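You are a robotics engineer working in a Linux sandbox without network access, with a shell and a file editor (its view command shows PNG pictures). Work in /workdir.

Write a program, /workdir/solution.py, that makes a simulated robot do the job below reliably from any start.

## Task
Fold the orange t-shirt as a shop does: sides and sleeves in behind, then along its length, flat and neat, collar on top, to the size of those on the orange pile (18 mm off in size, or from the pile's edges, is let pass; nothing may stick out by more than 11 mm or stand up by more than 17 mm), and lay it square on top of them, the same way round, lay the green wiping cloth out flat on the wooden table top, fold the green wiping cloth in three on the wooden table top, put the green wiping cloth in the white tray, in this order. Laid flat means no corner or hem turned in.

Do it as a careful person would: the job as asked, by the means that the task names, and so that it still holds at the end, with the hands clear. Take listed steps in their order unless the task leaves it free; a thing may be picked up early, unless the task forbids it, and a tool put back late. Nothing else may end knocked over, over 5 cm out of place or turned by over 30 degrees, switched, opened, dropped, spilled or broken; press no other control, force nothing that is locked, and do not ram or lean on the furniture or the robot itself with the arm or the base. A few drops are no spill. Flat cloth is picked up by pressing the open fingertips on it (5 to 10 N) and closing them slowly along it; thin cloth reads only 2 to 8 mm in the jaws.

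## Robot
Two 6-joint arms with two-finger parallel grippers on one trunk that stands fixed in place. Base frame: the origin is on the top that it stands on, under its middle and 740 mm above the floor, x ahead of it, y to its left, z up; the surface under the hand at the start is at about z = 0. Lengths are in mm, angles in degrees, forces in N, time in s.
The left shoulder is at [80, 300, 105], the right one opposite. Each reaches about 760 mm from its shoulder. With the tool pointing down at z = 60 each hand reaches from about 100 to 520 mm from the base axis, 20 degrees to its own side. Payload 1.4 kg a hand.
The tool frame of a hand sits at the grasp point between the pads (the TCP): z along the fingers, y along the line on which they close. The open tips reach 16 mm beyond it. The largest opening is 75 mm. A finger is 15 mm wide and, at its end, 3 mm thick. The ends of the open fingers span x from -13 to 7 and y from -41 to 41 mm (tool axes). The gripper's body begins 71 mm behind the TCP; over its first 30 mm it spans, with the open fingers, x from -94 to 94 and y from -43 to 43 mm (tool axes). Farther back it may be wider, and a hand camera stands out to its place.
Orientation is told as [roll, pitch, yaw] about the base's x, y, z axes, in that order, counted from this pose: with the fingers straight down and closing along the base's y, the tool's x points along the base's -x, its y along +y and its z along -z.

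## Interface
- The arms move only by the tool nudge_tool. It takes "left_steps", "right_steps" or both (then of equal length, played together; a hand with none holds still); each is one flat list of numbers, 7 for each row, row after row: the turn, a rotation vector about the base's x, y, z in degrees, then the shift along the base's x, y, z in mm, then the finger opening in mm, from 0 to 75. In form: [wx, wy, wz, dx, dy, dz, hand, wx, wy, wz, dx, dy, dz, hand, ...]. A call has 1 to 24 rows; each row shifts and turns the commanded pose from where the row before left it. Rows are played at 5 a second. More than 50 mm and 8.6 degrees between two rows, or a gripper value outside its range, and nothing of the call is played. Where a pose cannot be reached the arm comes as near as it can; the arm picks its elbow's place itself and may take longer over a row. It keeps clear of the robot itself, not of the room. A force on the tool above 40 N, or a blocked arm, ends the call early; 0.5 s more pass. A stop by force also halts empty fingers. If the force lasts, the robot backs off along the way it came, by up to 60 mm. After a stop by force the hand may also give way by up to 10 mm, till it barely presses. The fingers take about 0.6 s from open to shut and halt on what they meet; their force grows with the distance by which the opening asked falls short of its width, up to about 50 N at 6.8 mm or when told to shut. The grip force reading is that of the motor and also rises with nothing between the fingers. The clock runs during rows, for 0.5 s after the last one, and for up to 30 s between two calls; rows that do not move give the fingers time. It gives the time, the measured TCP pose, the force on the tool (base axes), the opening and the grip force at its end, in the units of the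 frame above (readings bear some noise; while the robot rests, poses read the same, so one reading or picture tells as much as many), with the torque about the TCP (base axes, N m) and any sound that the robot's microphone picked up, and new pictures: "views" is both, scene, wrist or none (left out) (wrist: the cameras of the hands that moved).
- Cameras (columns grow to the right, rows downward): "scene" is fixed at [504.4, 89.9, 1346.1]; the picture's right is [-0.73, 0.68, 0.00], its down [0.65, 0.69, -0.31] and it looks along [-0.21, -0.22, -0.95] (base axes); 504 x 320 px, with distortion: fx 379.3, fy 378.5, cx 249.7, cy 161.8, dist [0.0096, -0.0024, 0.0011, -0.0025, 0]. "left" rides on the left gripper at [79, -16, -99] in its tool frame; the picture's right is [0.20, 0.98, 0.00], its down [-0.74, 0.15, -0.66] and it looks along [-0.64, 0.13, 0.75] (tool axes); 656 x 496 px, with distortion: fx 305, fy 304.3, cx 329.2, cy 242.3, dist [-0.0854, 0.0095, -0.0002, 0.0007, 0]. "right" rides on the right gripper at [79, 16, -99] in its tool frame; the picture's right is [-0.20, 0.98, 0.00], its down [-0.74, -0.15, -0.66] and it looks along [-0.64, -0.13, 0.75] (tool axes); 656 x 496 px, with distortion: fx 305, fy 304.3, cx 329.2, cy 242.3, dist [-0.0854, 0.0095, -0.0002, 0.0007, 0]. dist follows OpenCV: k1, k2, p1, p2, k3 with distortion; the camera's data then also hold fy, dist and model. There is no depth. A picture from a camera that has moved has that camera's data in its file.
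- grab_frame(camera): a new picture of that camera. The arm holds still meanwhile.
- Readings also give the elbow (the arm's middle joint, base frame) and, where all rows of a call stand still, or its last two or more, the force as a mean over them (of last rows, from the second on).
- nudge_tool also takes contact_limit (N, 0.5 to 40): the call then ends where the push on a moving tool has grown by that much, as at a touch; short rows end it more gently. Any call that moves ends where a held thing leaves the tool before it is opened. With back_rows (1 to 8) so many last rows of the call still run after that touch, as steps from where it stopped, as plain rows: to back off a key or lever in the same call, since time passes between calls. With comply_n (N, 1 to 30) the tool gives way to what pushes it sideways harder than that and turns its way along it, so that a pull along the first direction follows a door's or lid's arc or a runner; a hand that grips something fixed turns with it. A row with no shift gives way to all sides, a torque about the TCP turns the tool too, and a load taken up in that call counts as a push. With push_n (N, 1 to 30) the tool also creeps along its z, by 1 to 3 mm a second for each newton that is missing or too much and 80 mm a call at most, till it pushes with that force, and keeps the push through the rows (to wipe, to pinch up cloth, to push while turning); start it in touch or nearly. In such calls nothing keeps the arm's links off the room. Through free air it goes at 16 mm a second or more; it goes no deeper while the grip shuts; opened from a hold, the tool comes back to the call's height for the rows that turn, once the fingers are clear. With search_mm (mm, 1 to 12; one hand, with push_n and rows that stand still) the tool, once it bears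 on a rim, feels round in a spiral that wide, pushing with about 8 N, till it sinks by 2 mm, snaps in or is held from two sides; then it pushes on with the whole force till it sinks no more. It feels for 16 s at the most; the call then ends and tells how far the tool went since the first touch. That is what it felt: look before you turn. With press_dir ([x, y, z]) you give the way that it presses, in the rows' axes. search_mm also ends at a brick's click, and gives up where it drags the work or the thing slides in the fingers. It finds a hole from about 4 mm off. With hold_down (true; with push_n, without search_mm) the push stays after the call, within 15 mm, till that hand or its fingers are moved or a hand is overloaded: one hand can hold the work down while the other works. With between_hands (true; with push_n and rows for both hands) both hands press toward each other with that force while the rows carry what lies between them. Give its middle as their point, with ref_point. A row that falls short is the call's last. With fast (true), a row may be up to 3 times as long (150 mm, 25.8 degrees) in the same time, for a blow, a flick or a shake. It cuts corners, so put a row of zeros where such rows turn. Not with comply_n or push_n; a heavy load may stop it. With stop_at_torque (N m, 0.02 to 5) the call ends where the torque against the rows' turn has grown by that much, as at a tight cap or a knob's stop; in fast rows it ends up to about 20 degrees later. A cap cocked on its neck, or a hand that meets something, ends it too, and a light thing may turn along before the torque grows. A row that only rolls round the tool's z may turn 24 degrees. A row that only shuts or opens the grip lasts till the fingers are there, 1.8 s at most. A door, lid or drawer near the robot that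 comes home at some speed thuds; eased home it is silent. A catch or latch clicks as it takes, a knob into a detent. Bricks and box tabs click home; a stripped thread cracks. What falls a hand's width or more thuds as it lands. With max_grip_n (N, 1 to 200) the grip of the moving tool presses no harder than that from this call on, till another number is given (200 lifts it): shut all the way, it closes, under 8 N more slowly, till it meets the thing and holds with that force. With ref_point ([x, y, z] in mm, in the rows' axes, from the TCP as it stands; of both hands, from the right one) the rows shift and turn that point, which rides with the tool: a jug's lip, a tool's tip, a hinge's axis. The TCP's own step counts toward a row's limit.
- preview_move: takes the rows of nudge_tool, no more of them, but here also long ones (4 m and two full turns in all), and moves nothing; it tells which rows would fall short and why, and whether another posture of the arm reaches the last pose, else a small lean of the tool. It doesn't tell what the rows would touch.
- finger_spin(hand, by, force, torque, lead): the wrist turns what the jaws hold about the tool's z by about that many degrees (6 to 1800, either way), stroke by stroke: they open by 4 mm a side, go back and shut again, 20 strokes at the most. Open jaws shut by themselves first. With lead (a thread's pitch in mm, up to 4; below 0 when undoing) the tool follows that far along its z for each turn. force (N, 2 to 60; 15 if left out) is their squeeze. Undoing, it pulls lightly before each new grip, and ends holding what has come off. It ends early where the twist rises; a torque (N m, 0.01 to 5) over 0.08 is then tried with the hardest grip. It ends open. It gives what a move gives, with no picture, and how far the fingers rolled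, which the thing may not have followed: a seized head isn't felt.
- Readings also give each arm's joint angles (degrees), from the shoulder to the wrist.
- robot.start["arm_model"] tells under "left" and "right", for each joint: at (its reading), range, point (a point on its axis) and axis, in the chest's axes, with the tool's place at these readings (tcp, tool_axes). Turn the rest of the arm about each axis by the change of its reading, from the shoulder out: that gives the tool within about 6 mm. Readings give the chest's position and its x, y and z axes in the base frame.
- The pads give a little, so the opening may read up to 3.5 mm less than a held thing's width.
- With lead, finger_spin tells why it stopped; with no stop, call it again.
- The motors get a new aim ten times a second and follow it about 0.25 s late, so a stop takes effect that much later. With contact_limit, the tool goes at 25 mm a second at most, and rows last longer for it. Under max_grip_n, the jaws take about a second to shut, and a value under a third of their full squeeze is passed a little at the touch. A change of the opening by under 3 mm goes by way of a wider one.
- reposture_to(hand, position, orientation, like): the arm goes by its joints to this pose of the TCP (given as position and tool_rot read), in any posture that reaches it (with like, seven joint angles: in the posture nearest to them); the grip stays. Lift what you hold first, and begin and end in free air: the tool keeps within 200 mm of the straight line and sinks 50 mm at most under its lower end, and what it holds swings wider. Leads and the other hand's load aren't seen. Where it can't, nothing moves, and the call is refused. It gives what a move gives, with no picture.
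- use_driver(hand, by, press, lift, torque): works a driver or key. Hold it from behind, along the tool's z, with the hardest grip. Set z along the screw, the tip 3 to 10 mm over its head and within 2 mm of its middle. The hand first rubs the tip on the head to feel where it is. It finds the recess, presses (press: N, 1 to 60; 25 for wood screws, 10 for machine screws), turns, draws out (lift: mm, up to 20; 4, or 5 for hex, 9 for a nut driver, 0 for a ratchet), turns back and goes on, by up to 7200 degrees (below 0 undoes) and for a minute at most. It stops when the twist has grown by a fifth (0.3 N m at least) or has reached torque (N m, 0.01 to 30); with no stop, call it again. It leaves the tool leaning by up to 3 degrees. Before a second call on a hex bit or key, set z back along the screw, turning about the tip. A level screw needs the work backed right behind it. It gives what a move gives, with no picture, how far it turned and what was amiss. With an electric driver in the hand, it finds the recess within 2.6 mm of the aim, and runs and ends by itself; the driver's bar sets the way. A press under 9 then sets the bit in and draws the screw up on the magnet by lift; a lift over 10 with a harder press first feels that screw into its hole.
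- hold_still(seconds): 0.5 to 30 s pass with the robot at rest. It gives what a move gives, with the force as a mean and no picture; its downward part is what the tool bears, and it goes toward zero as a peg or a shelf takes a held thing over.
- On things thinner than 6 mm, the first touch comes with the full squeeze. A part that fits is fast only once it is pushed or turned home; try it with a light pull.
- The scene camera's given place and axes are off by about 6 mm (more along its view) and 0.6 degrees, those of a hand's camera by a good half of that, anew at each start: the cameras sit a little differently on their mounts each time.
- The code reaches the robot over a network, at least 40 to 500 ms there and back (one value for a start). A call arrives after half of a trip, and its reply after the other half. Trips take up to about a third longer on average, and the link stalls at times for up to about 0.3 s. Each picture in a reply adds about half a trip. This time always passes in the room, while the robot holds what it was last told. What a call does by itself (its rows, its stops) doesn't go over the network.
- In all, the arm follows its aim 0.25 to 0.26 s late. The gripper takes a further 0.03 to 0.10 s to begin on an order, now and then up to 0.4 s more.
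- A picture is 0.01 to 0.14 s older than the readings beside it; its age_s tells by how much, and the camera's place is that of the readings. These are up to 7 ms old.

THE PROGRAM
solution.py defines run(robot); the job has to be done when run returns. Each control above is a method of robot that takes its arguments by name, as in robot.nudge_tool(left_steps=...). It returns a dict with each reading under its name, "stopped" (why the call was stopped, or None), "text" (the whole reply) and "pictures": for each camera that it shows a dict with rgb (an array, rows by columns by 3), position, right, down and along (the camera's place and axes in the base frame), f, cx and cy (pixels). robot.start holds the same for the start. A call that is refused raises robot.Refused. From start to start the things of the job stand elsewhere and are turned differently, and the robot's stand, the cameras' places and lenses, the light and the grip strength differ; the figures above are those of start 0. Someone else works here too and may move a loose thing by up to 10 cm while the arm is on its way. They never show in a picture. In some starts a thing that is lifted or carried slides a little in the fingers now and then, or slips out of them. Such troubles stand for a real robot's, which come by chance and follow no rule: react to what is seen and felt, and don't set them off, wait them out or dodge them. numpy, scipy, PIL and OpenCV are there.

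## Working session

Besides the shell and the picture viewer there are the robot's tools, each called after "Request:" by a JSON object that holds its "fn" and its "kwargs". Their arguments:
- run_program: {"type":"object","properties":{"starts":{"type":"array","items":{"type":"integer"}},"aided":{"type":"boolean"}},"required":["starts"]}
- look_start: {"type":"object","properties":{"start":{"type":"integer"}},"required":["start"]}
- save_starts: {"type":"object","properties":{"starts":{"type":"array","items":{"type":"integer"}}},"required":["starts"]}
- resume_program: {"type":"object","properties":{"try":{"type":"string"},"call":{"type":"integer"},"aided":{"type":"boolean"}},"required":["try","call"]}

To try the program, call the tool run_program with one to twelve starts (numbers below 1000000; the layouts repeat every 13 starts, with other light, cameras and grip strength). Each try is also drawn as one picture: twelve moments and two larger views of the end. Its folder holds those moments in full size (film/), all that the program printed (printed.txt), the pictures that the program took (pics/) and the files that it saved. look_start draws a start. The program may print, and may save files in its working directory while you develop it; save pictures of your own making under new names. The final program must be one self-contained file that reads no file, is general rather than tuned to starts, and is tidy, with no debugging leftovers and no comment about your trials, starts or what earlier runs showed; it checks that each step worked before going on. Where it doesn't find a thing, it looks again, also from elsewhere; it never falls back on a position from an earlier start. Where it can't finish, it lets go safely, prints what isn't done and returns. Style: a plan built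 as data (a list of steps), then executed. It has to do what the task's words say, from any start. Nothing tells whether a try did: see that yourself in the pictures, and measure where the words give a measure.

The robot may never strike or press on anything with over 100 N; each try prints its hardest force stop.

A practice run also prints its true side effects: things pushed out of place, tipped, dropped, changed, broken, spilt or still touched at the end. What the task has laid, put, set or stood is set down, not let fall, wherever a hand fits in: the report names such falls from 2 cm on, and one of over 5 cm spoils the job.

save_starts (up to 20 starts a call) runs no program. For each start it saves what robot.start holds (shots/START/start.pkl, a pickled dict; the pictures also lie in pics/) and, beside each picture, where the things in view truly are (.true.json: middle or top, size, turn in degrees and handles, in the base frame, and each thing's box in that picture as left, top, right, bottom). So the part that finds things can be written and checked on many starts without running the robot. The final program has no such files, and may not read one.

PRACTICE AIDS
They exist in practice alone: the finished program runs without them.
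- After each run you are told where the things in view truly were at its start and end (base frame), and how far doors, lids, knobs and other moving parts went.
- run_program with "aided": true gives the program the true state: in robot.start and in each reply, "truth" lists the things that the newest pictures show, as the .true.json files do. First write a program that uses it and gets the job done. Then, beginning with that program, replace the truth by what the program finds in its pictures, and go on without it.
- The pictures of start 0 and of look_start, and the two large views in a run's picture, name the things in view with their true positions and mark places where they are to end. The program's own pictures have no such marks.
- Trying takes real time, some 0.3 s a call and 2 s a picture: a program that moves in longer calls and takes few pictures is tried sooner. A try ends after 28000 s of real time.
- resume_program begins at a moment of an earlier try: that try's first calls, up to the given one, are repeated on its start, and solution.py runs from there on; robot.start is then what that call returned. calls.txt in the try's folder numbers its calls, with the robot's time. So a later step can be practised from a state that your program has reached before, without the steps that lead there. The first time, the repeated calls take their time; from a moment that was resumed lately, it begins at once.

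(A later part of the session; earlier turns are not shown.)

```bash
cd /workdir; cat src/f_shirt.py
```

```text
# --------------------------------------------------------------- the shirt

PILE_OUTLINE = ((122, 88), (100, 96), (50, 103), (-10, 107), (-75, 108), (-102, 98), (-120, 84))
STRIP_Z, PACKET_Z = 7.0, 10.0


class Job:
    """What is known so far about the things on the table."""

    def __init__(self):
        self.pile = Block("orange", PILE_OUTLINE, 6.0, 33.0)
        self.pile_top = 41.0
        self.shirt_at = self.axis = self.green_at = None


def find_shirt(rig, job, level):
    rig.park()
    picture = rig.look("scene")
    report(rig, picture, "orange t-shirt", level)  #dev
    found = picture.patches("orange", level, 3000)
    large = [patch for patch in found if patch.area > 25000]
    check(large, "the shirt is not in sight")
    shirt = large[0] if job.shirt_at is None else min(large, key=lambda patch: np.linalg.norm(patch.centre - job.shirt_at))
    job.shirt_at = shirt.centre
    find_pile(job, picture, shirt)
    rig.obstacles[job.pile] = job.pile_top
    return shirt


def find_pile(job, picture, shirt):
    pile = job.pile
    others = [patch.mask for patch in picture.patches("orange", pile.level, 3000) if shirt.distance(patch.centre)[0] > 0]
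    check(others, "the pile is not in sight")
    inside = np.any(others, axis=0)
    pile.search(inside, picture.mapped(picture.wood, pile.level) & ~inside, np.arange(-42, 43, 3))
    align(pile, [Sighting(picture, "orange")])


def fold_edge(rig, line, sign):
    """Offset and slope of a side fold's edge from its line, outward; None if the arm hides too much of it."""
    picture = rig.look("scene")
    local = line.local(picture.on_level(picture.edge_pixels("orange"), STRIP_Z)) * [1, sign]
    local = local[(local[:, 0] > 60) & (local[:, 0] < 470) & (np.abs(local[:, 1] - 8) < 38)]
    if len(local) < 18 or np.ptp(local[:, 0]) < 160:
        return None
    offset, slope = fit_line(local)
    return offset + 2, slope


def fold_side(rig, job, sign, half=98.0, roll=25.0, drop=9.0, twist=0.0, bite=28, share=0.5, stroke=None):
    """Takes a sleeve by its cuff and lays it over in a low arc, which draws the body's side along."""
    shirt = find_shirt(rig, job, CLOTH_Z)
    if job.axis is None or sign > 0:
        job.axis = shirt_frame(shirt)[0]
    axis, side, short = job.axis, "right", 18.0
    tip, corner = cuff_of(shirt, axis, sign)
    normal = heading_of(corner - tip) + 90 * sign
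    grip = Grip(tip + share * (corner - tip), normal, bite, min(wrap(normal + 90), wrap(normal - 90), key=abs), outside=12)
    pinch(rig, shirt, {side: grip}, 6.0)

    line = Frame(axis.place(0, sign * half), axis.heading)
    u, v = line.local(grip.jaws)
    start, z = grip.pose.tip[:2], grip.pose.tip[2]
    end, inward = rig.offsets.to_arm(side, line.place(u, -v + sign * short)), -sign * line.axes[1]
    heading = wrap(2 * line.heading - grip.heading + sign * twist)

    def pose(xy, height, share=1.0):
        tool = tool_axes(grip.heading + wrap(heading - grip.heading) * share, 0, sign * roll * min(1, 1.5 * share))
        return rig.tilted(side, xy, z + height, tool, 0)

    carry(rig, {side: [pose(start + (end - start) * ease(t), 10 + (drop - 3) * t + 0.38 * abs(v) * math.sin(math.pi * t), ease(t))
                       for t in np.linspace(0.1, 1, 10)]})
    for gain in (0.8, 1.0):
        edge = fold_edge(rig, line, sign)
        log("fold edge", edge)  #dev
        if edge is None:
            end = end + inward * short * (gain < 1)
            break
        offset, slope = edge
        end = end + inward * max(2 * gain * (offset + slope * u), -4) - line.axes[0] * 1.6 * slope * abs(v)
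        carry(rig, {side: [pose(end, drop + 7 * (gain < 1))]}, speed=80)
    carry(rig, {side: [pose(end, drop)]}, speed=80)
    let_go(rig, {side: heading - 90 * sign}, 20, 55)
    rig.move({side: [rig.pose(side, end + [-70, 0], 60, 0, 70)]}, speed=300, grip_speed=400); wrist(rig, side, "after"); log("TOP", truth(rig) and truth(rig)["top_z"])  #dev
    if stroke:
        height, back, opening = stroke
        way = along(2 * line.heading - normal)
        spots = [(end - back * way, 55), (end - back * way, height), (end + 30 * way, height), (end + 40 * way, 55)]
        rig.move({side: [rig.pose(side, xy, z + rig.contact(side, xy), heading_of(way), opening) for xy, z in spots[:1]]}, speed=300, grip_speed=400)
        rig.move({side: [rig.pose(side, xy, z + rig.contact(side, xy), heading_of(way), opening) for xy, z in spots[1:]]}, speed=120)
        rig.move({side: [rig.pose(side, end + [-70, 0], 60, 0, 70)]}, speed=300, grip_speed=400); wrist(rig, side, "after"); log("TOP stroked", truth(rig) and truth(rig)["top_z"])  #dev


def swing_strip(rig, job):
    """Slides the hem end of the folded strip to the left, to where both hands reach both of its ends."""
    for attempt in range(4):
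        strip = find_shirt(rig, job, STRIP_Z)
        frame, length, width = box_frame(strip, job.axis.heading)
        job.axis = Frame(frame.place(-length / 2, 0), frame.heading)
        near = np.linalg.norm(job.axis.place(42, -width / 2 + 10) - rig.arms["right"].base[:2])
        far = np.linalg.norm(job.axis.place(length - 45, width / 2 - 10) - rig.arms["left"].base[:2])
        log("strip", job.axis.origin, round(job.axis.heading, 1), round(length), round(width), "near", round(near), "far", round(far), profile(strip, job.axis))  #dev
        if near > 192 - 3 * attempt and far < 685:
            return
        goal = strip_goal(rig, job, length, width)
        spot = (0.75 * length, width / 2 - 25)
        slide(rig, "right", job.axis.place(*spot), goal.place(*spot), goal.heading - frame.heading)
        job.shirt_at = goal.place(length / 2, 0)
    raise Setback("the strip does not lie within reach of both hands")


def strip_goal(rig, job, length, width):
    """The strip turned about its collar end as far as the pile lets it, up to a good reach."""
    pivot, pile = job.axis.place(0.15 * length, 0), job.pile
    for heading in np.arange(0, 24.0):
        goal = Frame(pivot - 0.15 * length * along(heading), heading)
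        while np.linalg.norm(goal.place(42, -width / 2 + 10) - rig.arms["right"].base[:2]) < 208:
            goal = Frame(goal.place(3, 0), heading)
        edge = np.array([goal.place(u, width / 2) for u in np.linspace(0, length, 12)])
        gap = pile.distance(edge, at_height(pile.pose, 1000), pile.pose).min()
        if gap < 45 or np.linalg.norm(goal.place(length - 45, width / 2 - 10) - rig.arms["left"].base[:2]) < 645:
            break
    return goal


def fold_length(rig, job, height=100.0, spin=75.0, tilt=30.0, bite=22, beyond=4.0):
    """Both hands take the shoulders and lay them on the hem."""
    strip = find_shirt(rig, job, STRIP_Z)
    frame, length, _ = box_frame(strip, job.axis.heading)
    frame = Frame(frame.place(-length / 2, 0), frame.heading)
    grips = side_grips(strip, frame, -1, bite, 30)
    pinch(rig, strip, grips)
    local = {side: frame.local(grip.jaws) for side, grip in grips.items()}
    middle = (side_of(strip, frame, length - 40, 1) - side_of(strip, frame, length - 40, -1)) / 2
    half = (local["left"][1] - local["right"][1]) / 2
    log("jaws", local, middle, half)  #dev
    ends = {side: rig.offsets.to_arm(side, frame.place(length + beyond - local[side][0], middle + sign * half))
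            for side, sign in HANDED.items()}

    def pose(side, t):
        start = grips[side].pose.tip
        z = start[2] + 10 + 16 * t + (height - 20) * max(math.sin(math.pi * t), 0) ** 0.7
        tool = held_tool(side, frame.heading, HANDED[side] * spin * min(1, 2 * t), tilt * min(1, 4 * t))
        return rig.tilted(side, start[:2] + (ends[side] - start[:2]) * ease(t), z, tool, 0)

    carry(rig, {side: [pose(side, t) for t in np.linspace(0, 1, 15)[1:]] for side in SIDES}, speed=190)
    settle(rig, {side: pose(side, 1) for side in SIDES})
    snap(rig, "land"); [wrist(rig, s, "land") for s in SIDES]; log("clear", [round(clearance(rig.read(s))) for s in SIDES])  #dev
    let_go(rig, {side: frame.heading + 45 * sign for side, sign in HANDED.items()})
    job.axis, job.shirt_at = frame, frame.place(0.75 * length, 0)


def turn_round(rig, job, bite=32, lift=10.0, final=384.0):
    """Tows the packet by its fold through a half circle, so that its collar end comes to face the robot."""
    packet, side = find_shirt(rig, job, PACKET_Z), "right"
    frame, length, width = box_frame(packet, job.axis.heading)
    log("packet", frame.origin, round(frame.heading, 1), round(length), round(width))  #dev
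    edge = on_edge(frame.place(-length / 2, 0), frame.heading + 180)(packet.outline)
    check(edge is not None, "the packet has no straight fold")
    grip = Grip(edge, frame.heading + 180, bite, frame.heading - 88)
    pinch(rig, packet, {side: grip})
    radius, goal = 170.0, np.array([378.0, min(-200.0, job.pile.pose[1] - 325)])
    axle = grip.pose.tip[:2] + radius * along(frame.heading)
    course = heading_of(goal - axle) % 360
    stations = [(axle, a) for a in np.linspace(frame.heading + 180, course, 3)]
    stations += [(axle + (goal - axle) * t, course) for t in np.linspace(0.2, 1, 5)]
    stations += [(goal, a) for a in np.linspace(course, final, 14)[1:]]
    carry(rig, {side: [rig.tilted(side, centre + radius * along(a), grip.pose.tip[2] + lift, tool_axes(a - 268), 0)
                       for centre, a in stations]}, speed=200)
    wrist(rig, side, "towed")  #dev
    let_go(rig, {side: final}, 30, 12)
    job.axis, job.shirt_at = Frame(goal, final), goal + 60 * along(final)


def draw_near(rig, job, goal=(385.0, -185.0)):
    packet = find_shirt(rig, job, PACKET_Z)
    frame, length, width = box_frame(packet, job.axis.heading)
    spot = frame.place(-0.2 * length, 0)
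    slide(rig, "right", spot, spot - (frame.origin[0] - goal[0]) * frame.axes[0], thickness=6)
    job.shirt_at = np.array([goal[0], frame.origin[1]])


def stack(rig, job, mode="side", bite=24, back=22, skew=-30, spins=(10, -62), tilts=(20, 0), drop=22, ways=(90, -110)):
    """Both hands lift the packet by its fold and lay it on the pile."""
    packet = find_shirt(rig, job, PACKET_Z)
    frame, length, width = box_frame(packet, job.axis.heading)
    log("packet", frame.origin, round(frame.heading, 1), round(length), round(width))  #dev
    berth = Berth(job.pile, job.pile_top, 26, dict(zip(SIDES, spins)), dict(zip(SIDES, tilts)))
    berth.survey(rig, 100, 75)
    if mode == "one":
        rig.park({"right": -85})
    if mode == "side":
        grips = side_grips(packet, frame, 1, bite, back, (12, skew))
    else:
        grips = {}
        for side, sign in ({"left": 0} if mode == "one" else HANDED).items():
            edge = on_edge(frame.place(length / 2, sign * (width / 2 - back)), frame.heading)(packet.outline)
            grips[side] = Grip(edge, frame.heading, bite, frame.heading + berth.spins[side])
    pinch(rig, packet, grips, 6.0)
    hand_over(rig, grips, frame, length, berth, 35, 22, drop)
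    let_go(rig, {side: job.pile.frame.heading + way for side, way in zip(grips, ways)})
    rig.travel({s: rig.pose(s, job.pile.frame.place(-110, g * 130), 190, None, 70) for s, g in HANDED.items()}); [wrist(rig, s, "done") for s in SIDES]  #dev


def pat(rig, job):
    packet = find_shirt(rig, job, PACKET_Z)
    frame, length, width = box_frame(packet, job.axis.heading)
    side, path = "right", []
    for u in (-70, -25, 20):
        xy = rig.offsets.to_arm(side, frame.place(u, 0))
        low = rig.pose(side, xy, 14 + rig.contact(side, xy), frame.heading, 60)
        path += [low.shifted(45 * UP), low, rig.pressing(side, low, 8), low, low.shifted(45 * UP)]
    rig.travel({side: path[0]})
    rig.move({side: path[1:]}, speed=200)
```

```bash
cd /workdir; cat src/g_green.py src/dev.py src/e10.py
```

```text
# --------------------------------------------------------- the green cloth

CLOTH_LONG, CLOTH_SHORT = 378.0, 247.0
CLOTH_AREA = CLOTH_LONG * CLOTH_SHORT
MAT = Frame((362.0, -205.0), 11.0)
TRAY_OUTLINE = ((90, 155), (-90, 155))
G = dict(inset=20.0, bite=28.0, outside=24.0, force=7.0, drop=10.0, prefer="diag", spin=1.0, roll=45.0, unpinch=False)


class Tip:
    """A convex point of an outline; `square` says from 0 to 1 how much it looks like one of the cloth's own corners."""

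    def __init__(self, xy, normal, angle=90.0, square=1.0):
        self.xy, self.normal, self.angle, self.square = xy, normal, angle, square


def tips_of(patch):
    ring = ndimage.gaussian_filter1d(patch.outline, 1.2, axis=0, mode="wrap")
    run = np.r_[0, np.cumsum(np.linalg.norm(np.diff(ring, axis=0), axis=1))]

    def at(offset):
        return np.column_stack([np.interp(run + offset, run, ring[:, k], period=run[-1] + 2) for k in (0, 1)])

    def angle(a, b):
        return np.degrees(np.arccos(np.clip((a * b).sum(1) / np.linalg.norm(a, axis=1) / np.linalg.norm(b, axis=1), -1, 1)))

    near, wide = angle(at(22) - ring, at(-22) - ring), angle(at(50) - at(10), at(-50) - at(-10))
    sharp = np.where(patch.distance((at(22) + at(-22)) / 2) < 0, near, 180)
    middle = (at(40) + at(-40)) / 2
    tips = []
    for k in np.nonzero((sharp < 145) & (sharp == ndimage.minimum_filter1d(sharp, 25, mode="wrap")))[0]:
        square = math.exp(-(max(wide[k] - 92, 0) / 20) ** 2 - (max(85 - wide[k], 0) / 50) ** 2 - (max(near[k] - 106, 0) / 10) ** 2)
        tips.append(Tip(ring[k], heading_of(ring[k] - middle[k]), near[k], square))
    return tips


def green_in(rig, picture):
    report(rig, picture, "green wiping cloth", 4)  #dev
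    found = picture.patches("green", 3.0, 4000)
    check(found, "the green cloth is not in sight")
    log("green", found[0].centre, found[0].area, [(t.xy.round().tolist(), round(t.angle), round(t.square, 2)) for t in tips_of(found[0])])  #dev
    return found[0]


def find_green(rig, job):
    """Looks at the green cloth with the right arm swung away from it."""
    def aside():
        return job.green_at is None or job.green_at[1] < -470

    for _ in range(2):
        was_aside = aside()
        rig.park({**PARKED, "right": 35.0} if was_aside else PARKED)
        cloth = green_in(rig, rig.look("scene"))
        job.green_at = cloth.centre
        if aside() == was_aside:
            break
    return cloth


def tip_grips(rig, side, tip, prefer=None, outside=None):
    """The pinches on a tip that the arm can make, as (cost, grip), cheapest first."""
    arm, found = rig.arms[side], []
    start = tip.xy - G["inset"] * along(tip.normal)
    radial = arm.outward(start)
    for heading in radial + np.arange(-112.5, 113, 7.5):
        skew = wrap(heading + 90 - tip.normal, 180)
        grip = Grip(start, tip.normal + skew, G["bite"], wrap(heading), at_tip(tip.xy, tip.normal, G["inset"]),
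                    outside=G["outside"] if outside is None else outside)
        jaws = rig.offsets.to_arm(side, grip.jaws)
        if abs(skew) > 50 or np.linalg.norm(jaws - arm.base[:2]) < 140 + 50 * max(math.cos(math.radians(heading - radial)), 0):
            continue
        for grip.lean in np.arange(0, 40, 3.0):
            tool = tool_axes(heading, grip.lean)
            if all(room > 5 and abs(q[5]) < 114 for q, room in (arm.solve(at_height(jaws, z), tool) for z in (5, HOVER + 5))):
                wish = skew if prefer is None else wrap(grip.normal - prefer)
                if rig.headroom(side, Pose(at_height(jaws + 12 * along(grip.normal), 0), tool)) > 8:
                    found.append((abs(wish) + 0.9 * grip.lean + 0.1 * abs(heading - radial), grip))
                break
    return sorted(found, key=lambda choice: choice[0])


def pair_grips(rig, tips, prefer, outside=None):
    """The best pinches on a tip for each hand that keep the arms apart, and their cost; (None, inf) if there are none."""
    choices = [[(cost, grip, rig.skeleton(side, Pose(at_height(grip.jaws, 20), tool_axes(grip.heading, grip.lean))))
                for cost, grip in tip_grips(rig, side, tips[side], prefer[side], outside)] for side in SIDES]
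    for left, right in sorted(((a, b) for a in choices[0] for b in choices[1]), key=lambda pair: pair[0][0] + pair[1][0]):
        if spatial.distance.cdist(left[2], right[2]).min() > 128:
            return {"left": left[1], "right": right[1]}, left[0] + right[0]
    return None, math.inf


def best_pair(rig, cloth):
    """Grips on the two tips that most likely end one free edge, and that edge's length; None if no pair is promising."""
    tips, pairs = tips_of(cloth), []
    for left, right in ((a, b) for a in tips for b in tips if a is not b):
        line = Frame(right.xy, heading_of(left.xy - right.xy))
        span, local = np.linalg.norm(left.xy - right.xy), line.local(cloth.outline)
        slant = wrap(line.heading - 90 - MAT.heading)
        edge = min((CLOTH_SHORT, CLOTH_LONG), key=lambda size: abs(span + 15 - size))
        if -110 < slant < 60 and -70 < span - edge < 18:
            overhang = min(local[:, 1].max(), -local[:, 1].min())
            hollow = cloth.distance(np.linspace(left.xy, right.xy, 9)).max()
            worth = (left.square + right.square + math.exp(-((span - edge + 8) / 30) ** 2) + 0.6 * (edge == CLOTH_SHORT)
                     - overhang / 50 - hollow / 50 - abs(slant) / 400)
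            pairs.append((worth, left, right, edge, line.heading))
    for worth, left, right, edge, heading in sorted(pairs, key=lambda pair: -pair[0])[:4]:
        prefer = {"left": heading, "right": heading + 180} if G["prefer"] == "side" else dict.fromkeys(SIDES)
        grips, cost = pair_grips(rig, {"left": left, "right": right}, prefer)
        log("pair", left.xy, right.xy, edge, round(worth, 2), cost)  #dev
        if grips and worth > 1.0:
            return grips
    return None


def lay_by_two(rig, grips, way):
    """Lifts the cloth between both hands, draws it taut, and lays it out along the mat toward its far end (way +1) or near end."""
    starts = {side: rig.aim[side].tip[:2] for side in SIDES}
    across, centre = starts["left"] - starts["right"], (starts["left"] + starts["right"]) / 2
    slant, width = wrap(heading_of(across) - 90 - MAT.heading), np.linalg.norm(across)
    left, right = (grips[side].heading - slant - MAT.heading for side in SIDES)
    spins = {"left": np.clip(left, -100, -30) if way < 0 else np.clip(left, -10, 0),
             "right": np.clip(right, 50, 85) if grips["right"].heading > 10 else np.clip(right, -75, -60) if way < 0 else -30}

    def poses(centre, z, width, share=1.0):
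        frame = Frame(centre, MAT.heading + slant * (1 - share))
        return {side: rig.tilted(side, frame.place(0, sign * width / 2), z,
                                 held_tool(side, frame.heading, (grips[side].heading - slant - MAT.heading) * (1 - share)
                                           + spins[side] * share, 10 * share), 0)
                for side, sign in HANDED.items()}

    def follow(rows, speed):
        carry(rig, {side: [row[side] for row in rows] for side in SIDES}, speed=speed)

    def course(width):
        """How far the cloth hangs down from hands that far apart, and where they begin and end to lay it."""
        depth = float(np.interp(width, (235, 275), (CLOTH_LONG - 15, CLOTH_SHORT - 15)))
        ends = (-155, depth - 112) if way > 0 else (depth - 100, -160)
        return depth, *(rig.offsets.to_arm("right", MAT.place(u, min(-15 * (way > 0), 100 - width / 2))) for u in ends)

    depth, first, last = course(width)
    follow([poses(centre + (first - centre) * ease(t), 25 + depth * min(1, 1.4 * t) ** 0.8, width, ease(t))
            for t in np.linspace(0, 1, 9)[1:]], 300)
    for _ in range(10):
        width += 14
        follow([poses(course(width)[1], depth + 25, width)], 150)
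        reached = np.linalg.norm(rig.read("left").tip - rig.read("right").tip)
        log("taut", round(width), round(reached))  #dev
        if width - reached > 20 or reached > 390:
            break
    width = reached + 8
    depth, first, last = course(width)
    snap(rig, "hang"); [wrist(rig, s, "hang") for s in SIDES]  #dev
    floor = G["drop"] + rig.contact("left", last)
    follow([poses(first + (last - first) * t, floor + (depth + 12 - floor) * (1 - t), width) for t in np.linspace(0, 1, 11)], 240)
    [wrist(rig, s, "laid") for s in SIDES]  #dev
    ways = {side: MAT.heading + 90 - way * (90 - 45 * sign) for side, sign in HANDED.items()}
    if G["unpinch"]:
        return unpinch(rig, ways)
    let_go(rig, ways)


def unpinch(rig, ways, opening=30.0):
    """Presses the fingers on the table and opens them there, the outer one drawing the tuck flat."""
    paths = {}
    for side, way in ways.items():
        here = rig.aim[side]
        heading = heading_of(here.tool[:2, 1]) - 90
        low = rig.pose(side, here.tip[:2], rig.contact(side, here.tip), heading, 0)
        outer = low.tool[:, 1] * np.sign(low.tool[:2, 1] @ along(way))
        wide = low.shifted(outer * opening / 2, opening)
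        paths[side] = [low, rig.pressing(side, low, 3.0), rig.pressing(side, wide, 3.0), wide.shifted(15 * UP), wide.shifted(60 * UP)]
    rig.move(paths, grip_speed=40, speed=120)
    show(rig, "free", ways)  #dev


def trail(rig, cloth, grip):
    """The right hand hangs the cloth from a grip and trails it over the table. Gives the cloth's tail end."""
    pinch(rig, cloth, {"right": grip}, G["force"], sure=False)
    length = math.hypot(CLOTH_LONG, CLOTH_SHORT)
    first, last = np.array([310.0, 20.0]), np.array([330.0, -490.0])
    rig.move({"right": [rig.pose("right", grip.pose.tip[:2], 120, grip.heading, 0)]}, speed=300)
    stop = rig.travel({"right": rig.pose("right", (grip.pose.tip[:2] + [420, -220]) / 2, length - 60, None, 0)})
    stop = stop or rig.travel({"right": rig.pose("right", first, length - 20, None, 0)})
    check(stop is None, stop)
    carry(rig, {"right": [rig.pose("right", first + (last - first) * t, 16 + (length - 36) * (1 - t) ** 1.1, None, 0)
                          for t in np.linspace(0, 1, 9)[1:]]}, speed=300)
    grip.heading = rig.arms["right"].outward(last)
    kite = green_in(rig, rig.look("scene"))
    head = rig.read("right").tip[:2] + rig.offsets.at("right", last)[0]
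    end = kite.outline[np.argmax(np.linalg.norm(kite.outline - head, axis=1))]
    behind = kite.points[np.linalg.norm(kite.points - end, axis=1) < 55].mean(axis=0)
    log("tail", end, round(np.linalg.norm(end - head)))  #dev
    return kite, head, Tip(end, heading_of(end - behind))


def open_up(rig, cloth):
    """Gets hold of two opposite corners, each the tail end of the trailed cloth, and lays it out hanging from that diagonal."""
    choices = [(tip, *options[0]) for tip in tips_of(cloth) if tip.xy[1] > -700
               for options in [tip_grips(rig, "right", tip)] if options]
    check(choices, "no tip of the green cloth is within reach")
    grip = min(choices, key=lambda c: c[0].angle - 0.25 * np.linalg.norm(c[0].xy - cloth.centre) + 0.1 * c[1])[2]
    for enough in (378, 350, 0):
        cloth, head, tail = trail(rig, cloth, grip)
        if np.linalg.norm(tail.xy - head) > enough:
            break
        let_go(rig, {"right": -90})
        options = tip_grips(rig, "right", tail)
        check(options, "the green cloth's tail is out of reach")
        grip = options[0][1]
    options = tip_grips(rig, "left", tail)
    check(options, "the green cloth's tail is out of reach")
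    other = options[0][1]
    pinch(rig, cloth, {"left": other}, G["force"], sure=False)
    lay_by_two(rig, {"left": other, "right": grip}, 1)


def spread(rig, cloth, grips):
    """Hangs the cloth from the two corners of one edge and draws it out flat."""
    pinch(rig, cloth, grips, G["force"], sure=cloth.area > 0.8 * CLOTH_AREA)
    a, b = grips["left"].jaws, grips["right"].jaws
    lay_by_two(rig, grips, -np.sign(Frame(b, heading_of(a - b) - 90).local(cloth.centre)[0]))


def lies_flat(cloth):
    frame, length, width = box_frame(cloth, MAT.heading)
    corners = np.array([frame.place(u * length / 2, v * width / 2) for u in (-1, 1) for v in (-1, 1)])
    log("flat?", frame.origin, round(frame.heading), round(length), round(width), round(cloth.area / CLOTH_AREA, 3), cloth.distance(corners))  #dev
    return length > width + 60 and cloth.area > 0.95 * length * width and cloth.area > 0.93 * CLOTH_AREA and cloth.distance(corners).max() < 11


def lay_flat(rig, job, rounds=6):
    for _ in range(rounds):
        cloth = find_green(rig, job)
        if cloth.area > 0.8 * CLOTH_AREA and lies_flat(cloth):
            return
        pair = best_pair(rig, cloth) if cloth.area > 0.42 * CLOTH_AREA else None
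        try:
            spread(rig, cloth, pair) if pair else open_up(rig, cloth)
            job.green_at = MAT.origin
        except Setback as trouble:
            log("SETBACK", trouble)  #dev
            put_down(rig)
    raise Setback("the green cloth does not lie flat")


def end_grips(rig, frame, length, width, way, outside=None):
    """Grips on the two near corners (way -1) or far corners (way +1) of an oblong."""
    outward = frame.heading + 90 - 90 * way
    tips = {side: Tip(frame.place(way * length / 2, sign * width / 2), outward + 45 * way * sign) for side, sign in HANDED.items()}
    grips, _ = pair_grips(rig, tips, dict.fromkeys(SIDES, outward), outside)
    check(grips, "the corners of the green cloth are out of reach")
    return grips


def fold_third(rig, job, way):
    """Folds the near third (way -1) over the middle one, or the far third (way +1) over both."""
    cloth = find_green(rig, job)
    frame, length, width = box_frame(cloth, MAT.heading)
    log("cloth", frame.origin, round(frame.heading), round(length), round(width))  #dev
    outward = frame.heading + 90 - 90 * way
    grips = end_grips(rig, frame, length, width, way)
    pinch(rig, cloth, grips, G["force"])
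    line = frame.place(way * (length / 2 - (length / 3 - 2 if way < 0 else length / 2 - 1)), 0)
    shift = np.clip(MAT.origin[0] - frame.origin[0], -90, 0) * frame.axes[0] * (way < 0)
    hinge = at_height(along(outward - 90), 0)

    def pose(side, t):
        grip = grips[side]
        flap = (grip.jaws - line) @ along(outward)
        spin = -2 * G["spin"] * wrap(grip.normal - outward)
        tool = turn(hinge, G["roll"] * min(1, 1.5 * ease(t))) @ held_tool(side, frame.heading, grip.heading - frame.heading + spin * ease(t), 10 * t)
        xy = grip.pose.tip[:2] + shift - (2 * flap - 6) * ease(t) * along(outward)
        return rig.tilted(side, xy, rig.contact(side, xy) + 8 + 6 * t + 0.7 * flap * math.sin(math.pi * t), tool, 0)

    carry(rig, {side: [pose(side, t) for t in np.linspace(0, 1, 12)] for side in SIDES}, speed=150)
    settle(rig, {side: pose(side, 1) for side in SIDES})
    [wrist(rig, s, "laid") for s in SIDES]  #dev
    let_go(rig, dict.fromkeys(SIDES, outward + 180), 20, 45)


def find_tray(rig, picture):
    tray, xy = Block("white", TRAY_OUTLINE, 0.0, 25.0), TABLE.points()
    white = picture.mapped(picture.score["white"] > 0, 20)
    reach = np.linalg.norm(xy - rig.arms["left"].base[:2], axis=2)
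    share = tray.search(white & (xy[..., 0] > 90) & (xy[..., 1] < 440) & (reach < 600), picture.mapped(picture.wood, 20) & ~white, np.arange(-44, 45, 4))
    check(share > 0.35, "the tray is not in sight")
    align(tray, [Sighting(picture, "white")])
    return tray


def into_tray(rig, job):
    cloth = find_green(rig, job)
    frame, length, width = box_frame(cloth, MAT.heading)
    log("cloth", frame.origin, round(frame.heading), round(length), round(width))  #dev
    tray = find_tray(rig, rig.look("scene"))
    inward = np.clip((tray.frame.place(-60, 100)[1] - 325) / 2, 0, 20)
    berth = Berth(tray, 4.0, 25, {"left": -80, "right": 80}, {"left": -inward, "right": 10 + inward}, -8)
    grips = end_grips(rig, frame, length, width, 1, 22)
    berth.survey(rig, 30, 100)
    pinch(rig, cloth, grips, G["force"])
    hand_over(rig, grips, frame, length, berth, 10, 0, 12)
    let_go(rig, dict.fromkeys(SIDES, berth.block.frame.heading), 20, 10)


# ---- development helpers
import pickle, time, os
from PIL import Image
class Spy:
    def __init__(self, robot):
        self._r=robot; self.start=robot.start; self.Refused=robot.Refused; self.log=[]; self.rig=None; self.t0=time.time(); self.n=0
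    def __getattr__(self,name):
        f=getattr(self._r,name)
        def g(**kw):
            t=time.time(); r=f(**kw); self.n+=1
            e={k:v for k,v in r.items() if k not in ('pictures',)}
            e['name']=name; e['kw']=kw; e['wall']=time.time()-t; e['n']=self.n
            e['pictures']={c:{k:v for k,v in p.items() if k!='rgb'} for c,p in r.get('pictures',{}).items()}
            if self.rig: e['aim']={s:(p.tip.copy(),p.tool.copy(),p.opening) for s,p in self.rig.aim.items()}
            self.log.append(e); pickle.dump(self.log,open('log.pkl','wb'))
            return r
        return g
LOG=open('log.txt','a')
def log(*a): print(*a,file=LOG,flush=True)
def begin(robot):
    np.set_printoptions(precision=1,suppress=True,linewidth=200)
    spy=Spy(robot); rig=Rig(spy); spy.rig=rig
    if robot.start['clock']>0:
        for s in SIDES:
            if robot.start[s+'_gripper_force']>10: rig.aim[s].opening=0.0
    return rig
def show(rig,tag,sides=SIDES):
    out=f"{rig.robot.n:3d} {tag:8s} t={rig.reply['clock']:.1f}"
    for s in sides:
        m=rig.read(s); a=rig.aim[s]
        out+=f" |{s[0]} {m.tip} err{m.tip-a.tip} rot{turn_between(a.tool,m.tool)} F{np.array(rig.reply[s+'_force'])} w{rig.reply[s+'_grip_width']}"
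    log(out,rig.reply['stopped'] or '',*[l for l in rig.reply['text'].splitlines() if 'out of reach' in l])
def truth(rig,name='orange t-shirt'):
    for t in rig.reply.get('truth',[]):
        if t['name']==name: return t
TOP=Grid((-50,760),(450,-760)[::-1],1.5)
def snap(rig,tag,cam='scene',z=2):
    c=rig.look(cam)
    save_top(rig,c,tag,z); return c
def save_top(rig,c,tag,z=2):
    Image.fromarray(TOP.draw(c,c.rgb,z,cv2.INTER_CUBIC)).save(f'top_{rig.robot.n:03d}_{tag}.png')

def which(robot):
    import glob
    p=robot.start['pictures']['scene']['position']
    return int(min(CAMS,key=lambda k:np.linalg.norm(np.array(CAMS[k])-p)))
CAMS={0: [504.4, 89.9, 1346.1], 1: [657.8, 113.0, 1298.2], 2: [538.9, 39.7, 1346.7], 3: [221.1, 33.4, 1367.3], 4: [371.0, 203.2, 1333.9], 5: [231.8, 300.6, 1301.3], 6: [-83.5, 68.6, 1317.0], 7: [182.2, 162.7, 1345.7], 8: [295.8, 113.9, 1351.2], 9: [238.7, -38.4, 1376.9], 10: [242.8, -23.6, 1384.8], 11: [586.4, 89.8, 1326.5], 12: [473.3, -31.8, 1370.1], 13: [461.3, 89.8, 1353.7], 14: [414.0, 115.2, 1352.2], 15: [185.5, 184.8, 1338.6], 16: [258.2, -22.1, 1375.0], 17: [376.7, 205.4, 1329.9], 18: [323.6, 127.8, 1357.2], 19: [261.7, 149.4, 1353.6], 20: [201.1, 102.3, 1362.0], 21: [164.5, 70.5, 1359.2], 22: [216.5, 106.3, 1353.1], 23: [347.6, 185.0, 1341.0], 24: [416.5, 158.6, 1342.9], 25: [482.9, 178.9, 1326.6], 26: [125.7, 239.5, 1317.8], 27: [359.0, 260.8, 1313.8], 28: [257.8, 142.1, 1353.8], 29: [18.8, 227.9, 1297.1], 30: [507.2, 139.2, 1332.9], 31: [293.5, 139.6, 1355.1], 32: [393.2, 206.7, 1331.2], 33: [217.7, 83.1, 1367.0], 34: [246.1, 135.0, 1347.4], 35: [255.8, 132.2, 1347.1], 36: [252.5, 170.5, 1347.2], 37: [257.2, -9.7, 1384.2], 38: [331.2, 185.3, 1342.0], 39: [373.1, 159.1, 1347.9]}

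def wrist(rig,side,tag):
    c=rig.look(side); Image.fromarray(c.rgb).save(f'w_{rig.robot.n:03d}_{tag}.png'); return c
def report(rig,c,name,z):
    save_top(rig,c,'s',z); T=truth(rig,name)
    if T: log('TRUTH',rig.robot.n,rig.reply['clock'],{k:v for k,v in T.items() if k in('centre','top_z','own_corners','neck','lies_open')})
def profile(P,F,us=(40,100,170,250,330,410,465)):
    return [[int(round(side_of(P,F,u,sg))) for u in us] for sg in (1,-1)]
def clearance(p): return (p.tcp+HULL@p.tool.T)[:,2].min()
def dump(rig):
    s='right'; A=rig.pose(s,(420,-250),3,0,60)
    rig.travel({s:A.shifted(30*UP)}); rig.move({s:[rig.pressing(s,A,6),rig.pressing(s,A.shifted(.1*UP,0),6)]},grip_speed=80)
    rig.travel({s:rig.pose(s,(560,-250),380,None,0)}); rig.travel({s:rig.pose(s,(800,-290),230,None,0)}); rig.move({s:[rig.aim[s].shifted(UP,60)]},grip_speed=200)
    rig.travel({s:rig.pose(s,(500,-300),200,None,60)})
def attempt(rig,job,f,tries=2,**kw):
    for k in range(tries):
        log('STEP',f.__name__,kw,'call',rig.robot.n)
        try: return f(rig,job,**kw) or True
        except Setback as e: log('SETBACK',e); put_down(rig)
    return False

def prelearn(rig,job):
    shirt=find_shirt(rig,job,3); ax=shirt_frame(shirt)[0]
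    rig.travel({s:rig.pose(s,cuff_of(shirt,ax,g)[1]+[-30,-30*g],48,0,60) for s,g in HANDED.items()})
    for s in SIDES:
        v=sight(rig,s,'orange'); align(shirt,[v]); learn(rig,s,v)
    rig.park({'left':0})
def run(robot):
    rig=begin(robot); n=which(robot); job=Job()
    V={1:(dict(stroke=(18,70,40)),dict(),None,dict()),
       2:(dict(twist=10,stroke=(13,70,40)),dict(),None,dict(bite=28,back=26,spins=(0,-70))),
       3:(dict(twist=-10,stroke=(18,110,40)),dict(),None,dict(bite=22,back=18,skew=-15,spins=(10,-45))),
       5:(dict(roll=0,stroke=(13,50,0)),dict(final=376),True,dict(mode='fold',bite=30,back=24,spins=(-50,-62),tilts=(0,0),ways=(90,-130))),
       10:(dict(roll=15,bite=22,stroke=(22,90,50)),dict(final=376),True,dict(mode='fold',bite=26,back=24,spins=(-40,-70),tilts=(0,0),ways=(90,-90))),
       7:(dict(share=.35,stroke=(9,60,40)),dict(),None,dict(bite=30,back=30,drop=12))}
    W={0:dict(),4:dict(inset=14,bite=26,outside=20,force=9),6:dict(prefer='side',spin=.5),8:dict(prefer='side',drop=20,force=9,inset=16,outside=20),
       9:dict(unpinch=True,roll=25),11:dict(inset=14,bite=26,outside=20,drop=20,spin=.5)}
    if n in V:
        a,c,d,e=V[n]
        for f,kw in [(fold_side,dict(sign=1,drop=15,**{k:v for k,v in a.items() if k!='stroke'})),(fold_side,dict(sign=-1,drop=22,**a)),(swing_strip,{}),(fold_length,{}),(turn_round,c),(pat,{})]+[(draw_near,dict(goal=(350 if n==7 else 385,0)))]*bool(d)+[(stack,e)]:
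            if not attempt(rig,job,f,**kw): break
        rig.park(); report(rig,rig.look('scene'),'orange t-shirt',50)
    else:
        G.update(W[n]); prelearn(rig,job); dump(rig); rig.obstacles[job.pile]=68; attempt(rig,job,lay_flat,1,rounds=6)
        if find_green(rig,job).area>.8*CLOTH_AREA:
            for f,kw in ((fold_third,dict(way=-1)),(fold_third,dict(way=1)),(into_tray,{})):
                if not attempt(rig,job,f,**kw): break
            rig.park({'left':-60,'right':-85}); report(rig,rig.look('scene'),'green wiping cloth',10)
```

```bash
cd /workdir; cat tools/build.sh tools/mont.py tools/tops.py; cat tools/mock.py; ls runs | tail -30; ls runs/016_start5 runs/016_start11
```

```text
#!/bin/bash
# usage: build.sh files...  (concatenates src parts into solution.py)
cd /workdir/src; cat "$@" > ../solution.py; python3 -m py_compile ../solution.py && echo built; rm -rf ../__pycache__; date
import sys
from PIL import Image, ImageDraw
def mont(files,out,cols=3,w=500):
    import os
    if os.path.exists(out): os.remove(out)
    files=[f for f in files if os.path.exists(f)]
    ims=[Image.open(f).convert('RGB') for f in files]
    h=max(int(w*i.size[1]/i.size[0]) for i in ims)
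    W=Image.new('RGB',(w*cols,h*((len(ims)+cols-1)//cols)))
    for k,(f,i) in enumerate(zip(files,ims)):
        i=i.resize((w,int(w*i.size[1]/i.size[0])),Image.LANCZOS)
        ImageDraw.Draw(i).text((4,4),f.split('/')[-1][:-4],fill=(0,0,255))
        W.paste(i,(w*(k%cols),h*(k//cols)))
    W.save(out)
if __name__=='__main__':
    mont(sys.argv[3:],'/workdir/v/a.png',int(sys.argv[1]),int(sys.argv[2]))
import sys,glob
from PIL import Image, ImageDraw
# usage: tops.py width x0,x1,y0,y1 run... ; one row per run
w=int(sys.argv[1]); x0,x1,y0,y1=map(float,sys.argv[2].split(','))
rows=[sorted(glob.glob(r if '*' in r else r+'/top_*.png')) for r in sys.argv[3:]]
box=[int(v/1.5) for v in (450-y1,760-x1,450-y0,760-x0)]
h=int(w*(box[3]-box[1])/(box[2]-box[0]))
W=Image.new('RGB',(w*max(map(len,rows)),h*len(rows)))
for i,r in enumerate(rows):
    for j,f in enumerate(r):
        im=Image.open(f).crop(box).resize((w,h),Image.LANCZOS)
        ImageDraw.Draw(im).text((3,3),f.split('/')[-2][4:]+' '+f.split('/')[-1][4:-4],fill=(0,0,255)); W.paste(im,(w*j,h*i))
W.save('/workdir/v/a.png')
"""kinematic mock: python3 tools/mock.py START ; cloth states are scripted by step name"""
import sys,os,pickle,json,numpy as np,cv2,time
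os.makedirs('/tmp/mock',exist_ok=True); os.chdir('/tmp/mock'); os.system('rm -f /tmp/mock/*')
S={}; exec(open('/workdir/solution.py').read(),S); globals().update({k:v for k,v in S.items() if not k.startswith('__')})
n=int(sys.argv[1]); start=pickle.load(open(f'/workdir/shots/{n}/start.pkl','rb')); TT=json.load(open(f'/workdir/shots/{n}/pics/000_scene.true.json'))['things']
T={t['name']:t for t in sorted(TT,key=lambda t:t.get('centre',[0,0,0])[2])}
HALF=np.array([(3,0),(0,30),(-11,60),(1,82),(11,113),(37,170),(88,257),(106,278),(203,222),(197,184),(484,182)],float)
mir=lambda h:np.vstack([h,h[::-1]*[1,-1]]); put=lambda F,p:F.origin+np.array(p,float)@F.axes
neck=np.array(T['orange t-shirt']['neck'][:2]); F0=Frame(neck,0)
STRIP=np.array([(3,0),(-11,60),(8,100),(484,102)],float); box=lambda a,b:[(-a/2,-b/2),(-a/2,b/2),(a/2,b/2),(a/2,-b/2)]
P=T['folded orange t-shirt']; PF=Frame(P['centre'][:2],P['yaw']-90); W=T['white tray']; WF=Frame(W['centre'][:2],W['yaw'])
gc=np.array(T['green wiping cloth']['centre'][:2])
class World:
    shirt=put(F0,mir(HALF)); green=gc+np.array([(-125,10),(-40,70),(50,60),(85,-35),(20,-105),(-35,-65)]); F=F0; gz=3; sz=3; k=0
w=World()
def render(cam):
    c=Camera(cam); im=np.zeros(c.rgb.shape,np.uint8); im[:]=(170,140,100)
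    def poly(p,z,col,z0=None):
        p=np.vstack([np.linspace(a,b,12) for a,b in zip(p,np.roll(p,-1,0))])
        q=c.project(np.column_stack([p,np.full(len(p),z)]))
        if z0 is not None: q=np.vstack([q,c.project(np.column_stack([p,np.full(len(p),z0)]))])
        q=q[q[:,0]>-5000]
        if len(q)>2:
            q=(q*16).astype(np.int32); cv2.fillPoly(im,[cv2.convexHull(q) if z0 is not None else q],col,shift=4)
    poly(put(WF,box(310,180)),25,(190,188,182),0); poly(put(PF,mir(np.array(PILE_OUTLINE,float))),33,(180,90,35),6)
    if w.shirt is not None: poly(w.shirt,w.sz,(200,112,58))
    poly(w.green,w.gz,(50,110,75)); return dict(cam,rgb=cv2.GaussianBlur(im,(0,0),.7))
class Robot:
    class Refused(Exception): pass
    def __init__(s):
        s.start=start; s.r={k:v for k,v in start.items() if k!='pictures'}; s.r['stopped']=None; s.r['text']=''
        s.arm={d:Arm(d,start) for d in SIDES}; s.tcp={d:np.array(start[d+'_position']) for d in SIDES}; s.w={d:75 for d in SIDES}
        s.R={d:Rotation.from_euler('xyz',start[d+'_tool_rot'],degrees=True).as_matrix()@FINGERS_DOWN for d in SIDES}; s.worst={}
    def out(s):
        for d in SIDES:
            tcp=s.tcp[d].copy(); tcp[2]+=max(0,2-(tcp+s.R[d]@TIP)[2])
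            s.r[d+'_position']=tcp; s.r[d+'_tool_rot']=Rotation.from_matrix(s.R[d]@FINGERS_DOWN).as_euler('xyz',degrees=True); s.r[d+'_grip_width']=max(s.w[d],2.5)
        return dict(s.r)
    def nudge_tool(s,left_steps=None,right_steps=None,fast=False,**kw):
        st={d:np.reshape(v,(-1,7)) for d,v in (('left',left_steps),('right',right_steps)) if v}; N=len(next(iter(st.values()))); assert N<=24; msg={}
        was=getattr(s,'pin',False)
        for k in range(N):
            for d,t in st.items():
                r=t[k]; f=3 if fast else 1; assert np.linalg.norm(r[:3])<=8.6*f and np.linalg.norm(r[3:6])<=50*f,(d,k,r)
                s.tcp[d]=s.tcp[d]+r[3:6]; s.R[d]=Rotation.from_rotvec(r[:3],degrees=True).as_matrix()@s.R[d]; s.w[d]=r[6]
                p=Pose(s.tcp[d]+s.R[d]@TIP,s.R[d]); q,m=s.arm[d].solve(p.tip,p.tool)
                if m<.5 or abs(q[5])>118: msg['limit'+d]=(q.round(),round(m))
                if clearance(p)<12: msg['low'+d]=round(clearance(p))
                pts=p.tcp+HULL@p.tool.T; ins=(np.abs(PF.local(pts[:,:2]))<[125,110]).all(1)
                if ins.any() and pts[ins,2].min()<(72 if w.shirt is None else 45): msg['pile'+d]=round(pts[ins,2].min())
            if pts[:,1].max()>440: msg['wall']=round(pts[:,1].max())
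            class G: arms=s.arm
            g=spatial.distance.cdist(*[Rig.skeleton(G,d,Pose(s.tcp[d]+s.R[d]@TIP,s.R[d])) for d in SIDES]).min()
            if g<125: msg['gap']=min(round(g),msg.get('gap',999))
        if msg: S['log']('   !!',msg)
        s.r['clock']+=N*.2+.7
        s.pin=any(v<1 for v in s.w.values()) and (was or (step[0] not in('swing_strip','draw_near') and any(s.w[d]<1 and s.tcp[d][2]<25 for d in SIDES)))
        if s.pin: s.held={d:s.tcp[d].copy() for d in SIDES}; script(s,'hold')
        elif was: script(s,'free')
        if step[0] in('swing_strip','draw_near') and N>8 and not fast: script(s,'free')
        return s.out()
    def reposture_to(s,**kw): return s.out()
    def grab_frame(s,camera):
        cam=dict(start['pictures'][camera]); r=s.out()
        if camera in SIDES:
            g=1 if camera=='right' else -1; R=s.R[camera]
            cam['position']=r[camera+'_position']+R@[79,16*g,-99]; cam['right']=R@[-0.2028*g,0.9792,0]; cam['down']=R@[-0.7390,-0.1531*g,-0.6561]; cam['along']=R@[-0.6425,-0.1331*g,0.7547]
        r['pictures']={camera:render(cam)}; return r
step=['']
for name in ('fold_side','swing_strip','fold_length','turn_round','draw_near','stack','open_up','spread','dump','fold_third','into_tray'):
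    def wrapf(f):
        def g(*a,**k): step[0]=f.__name__; step[1:]=[a,k]; S['log']('>>',f.__name__); return f(*a,**k)
        g.__name__=f.__name__; return g
    if name in S: S[name]=wrapf(S[name])
def script(r,ev):
    st=step[0]; job=step[1][1] if len(step)>1 and len(step[1])>1 else None
    if st=='fold_side' and ev=='hold' and r.tcp['right'][2]>25:
        w.shirt=put(F0,np.vstack([STRIP,(HALF if step[2].get('sign',1)>0 else STRIP)[::-1]*[1,-1]]))
    if st=='open_up' and ev=='hold' and r.w['left']>1 and r.tcp['right'][1]<-440 and r.tcp['right'][0]>300 and r.tcp['right'][2]<40:
        w.green=np.array([(330,-490),(270,-290),(320,-150 if w.k==0 else -80),(390,-270)]); w.k+=1
    if ev!='free' or (st=='swing_strip' and r.w['right']>1): return
    if st=='swing_strip' and not hasattr(w,'sw'):
        w.sw=1; G=S['strip_goal'](step[1][0],job,495,203); w.F=Frame(G.place(11,0),G.heading); w.k=0; w.shirt=put(w.F,mir(STRIP)); w.sz=9
    if st=='fold_length': w.shirt=put(Frame(w.F.place(365,0),w.F.heading),box(244,212)); w.sz=13
    if st=='turn_round': w.shirt=put(Frame((462,min(-172,P['centre'][1]-297)),step[2].get('final',384)-7),box(244,212))
    if st=='draw_near': w.shirt=put(Frame((385,min(-190,P['centre'][1]-310)),9),box(244,212))
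    if st=='dump': w.shirt=None
    if st=='stack': w.shirt=put(PF,box(244,212)); w.sz=54
    if st=='open_up' and r.tcp['left'][1]<100: w.green=put(MAT,[(130,150),(130,-298),(-75,-164),(-16,-74),(-75,16)])
    if st=='spread':
        w.m=getattr(w,'m',0)+1
        w.green=put(MAT,[(-175,-122),(-175,70),(-130,122),(200,122),(200,-122)]) if w.m==1 else put(Frame(MAT.place(65,-15),12),box(375,245))
    if st=='fold_third':
        w.j=getattr(w,'j',0)+1; w.green=put(Frame(MAT.place(62,0),12),box(252,245)) if w.j==1 else put(Frame(MAT.place(0,0),12),box(128,245))
    if st=='into_tray': w.green=put(WF,box(245,128))
r=Robot(); t=time.process_time(); S['run'](r); print('clock',r.r['clock'],'cpu',time.process_time()-t)
013_start5
013_start6
013_start7
013_start8
013_start9
014_start0
014_start1
014_start10
014_start11
014_start2
014_start3
014_start4
014_start5
014_start6
014_start7
014_start8
014_start9
015_start1
016_start0
016_start1
016_start10
016_start11
016_start2
016_start3
016_start4
016_start5
016_start6
016_start7
016_start8
016_start9
runs/016_start11:
calls.txt
film
film.png
log.pkl
log.txt
pics
printed.txt
solution.py
top_002_s.png
top_014_s.png
top_036_s.png
top_048_hang.png
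top_056_s.png
top_081_hang.png
top_089_s.png
top_122_hang.png
top_130_s.png
top_147_hang.png
top_155_s.png
top_172_hang.png
top_180_s.png
top_195_hang.png
top_203_s.png
top_204_s.png
top_221_s.png
top_238_s.png
top_258_hang.png
top_264_laid.png
top_269_s.png
w_019_press.png
w_021_shut.png
w_028_press.png
w_030_shut.png
w_041_press.png
w_043_shut.png
w_049_hang.png
w_050_hang.png
w_052_laid.png
w_053_laid.png
w_062_press.png
w_063_press.png
w_065_shut.png
w_066_shut.png
w_073_press.png
w_075_shut.png
w_082_hang.png
w_083_hang.png
w_085_laid.png
w_086_laid.png
w_095_press.png
w_096_press.png
w_098_shut.png
w_099_shut.png
w_106_press.png
w_108_shut.png
w_115_press.png
w_117_shut.png
w_123_hang.png
w_124_hang.png
w_126_laid.png
w_127_laid.png
w_136_press.png
w_137_press.png
w_139_shut.png
w_140_shut.png
w_148_hang.png
w_149_hang.png
w_151_laid.png
w_152_laid.png
w_161_press.png
w_162_press.png
w_164_shut.png
w_165_shut.png
w_173_hang.png
w_174_hang.png
w_176_laid.png
w_177_laid.png
w_186_press.png
w_187_press.png
w_189_shut.png
w_190_shut.png
w_196_hang.png
w_197_hang.png
w_199_laid.png
w_200_laid.png
w_210_press.png
w_211_press.png
w_213_shut.png
w_214_shut.png
w_217_laid.png
w_218_laid.png
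w_227_press.png
w_228_press.png
w_230_shut.png
w_231_shut.png
w_234_laid.png
w_235_laid.png
w_250_press.png
w_251_press.png
w_253_shut.png
w_254_shut.png
w_259_hang.png
w_260_hang.png
w_265_laid.png
w_266_laid.png

runs/016_start5:
calls.txt
film
film.png
log.pkl
log.txt
pics
printed.txt
solution.py
top_002_s.png
top_021_s.png
top_044_s.png
top_048_s.png
top_049_s.png
top_063_land.png
top_068_s.png
top_082_s.png
top_086_s.png
top_090_s.png
top_129_s.png
top_147_hang.png
top_153_laid.png
top_161_s.png
w_007_press.png
w_009_shut.png
w_019_after.png
w_026_press.png
w_028_shut.png
w_038_after.png
w_042_after.png
w_055_press.png
w_056_press.png
w_058_shut.png
w_059_shut.png
w_064_land.png
w_065_land.png
w_073_press.png
w_075_shut.png
w_079_towed.png
w_101_press.png
w_102_press.png
w_104_shut.png
w_105_shut.png
w_112_press.png
w_114_shut.png
w_121_press.png
w_123_shut.png
w_140_press.png
w_141_press.png
w_143_shut.png
w_144_shut.png
w_148_hang.png
w_149_hang.png
w_154_laid.png
w_155_laid.png
w_158_done.png
w_159_done.png
```

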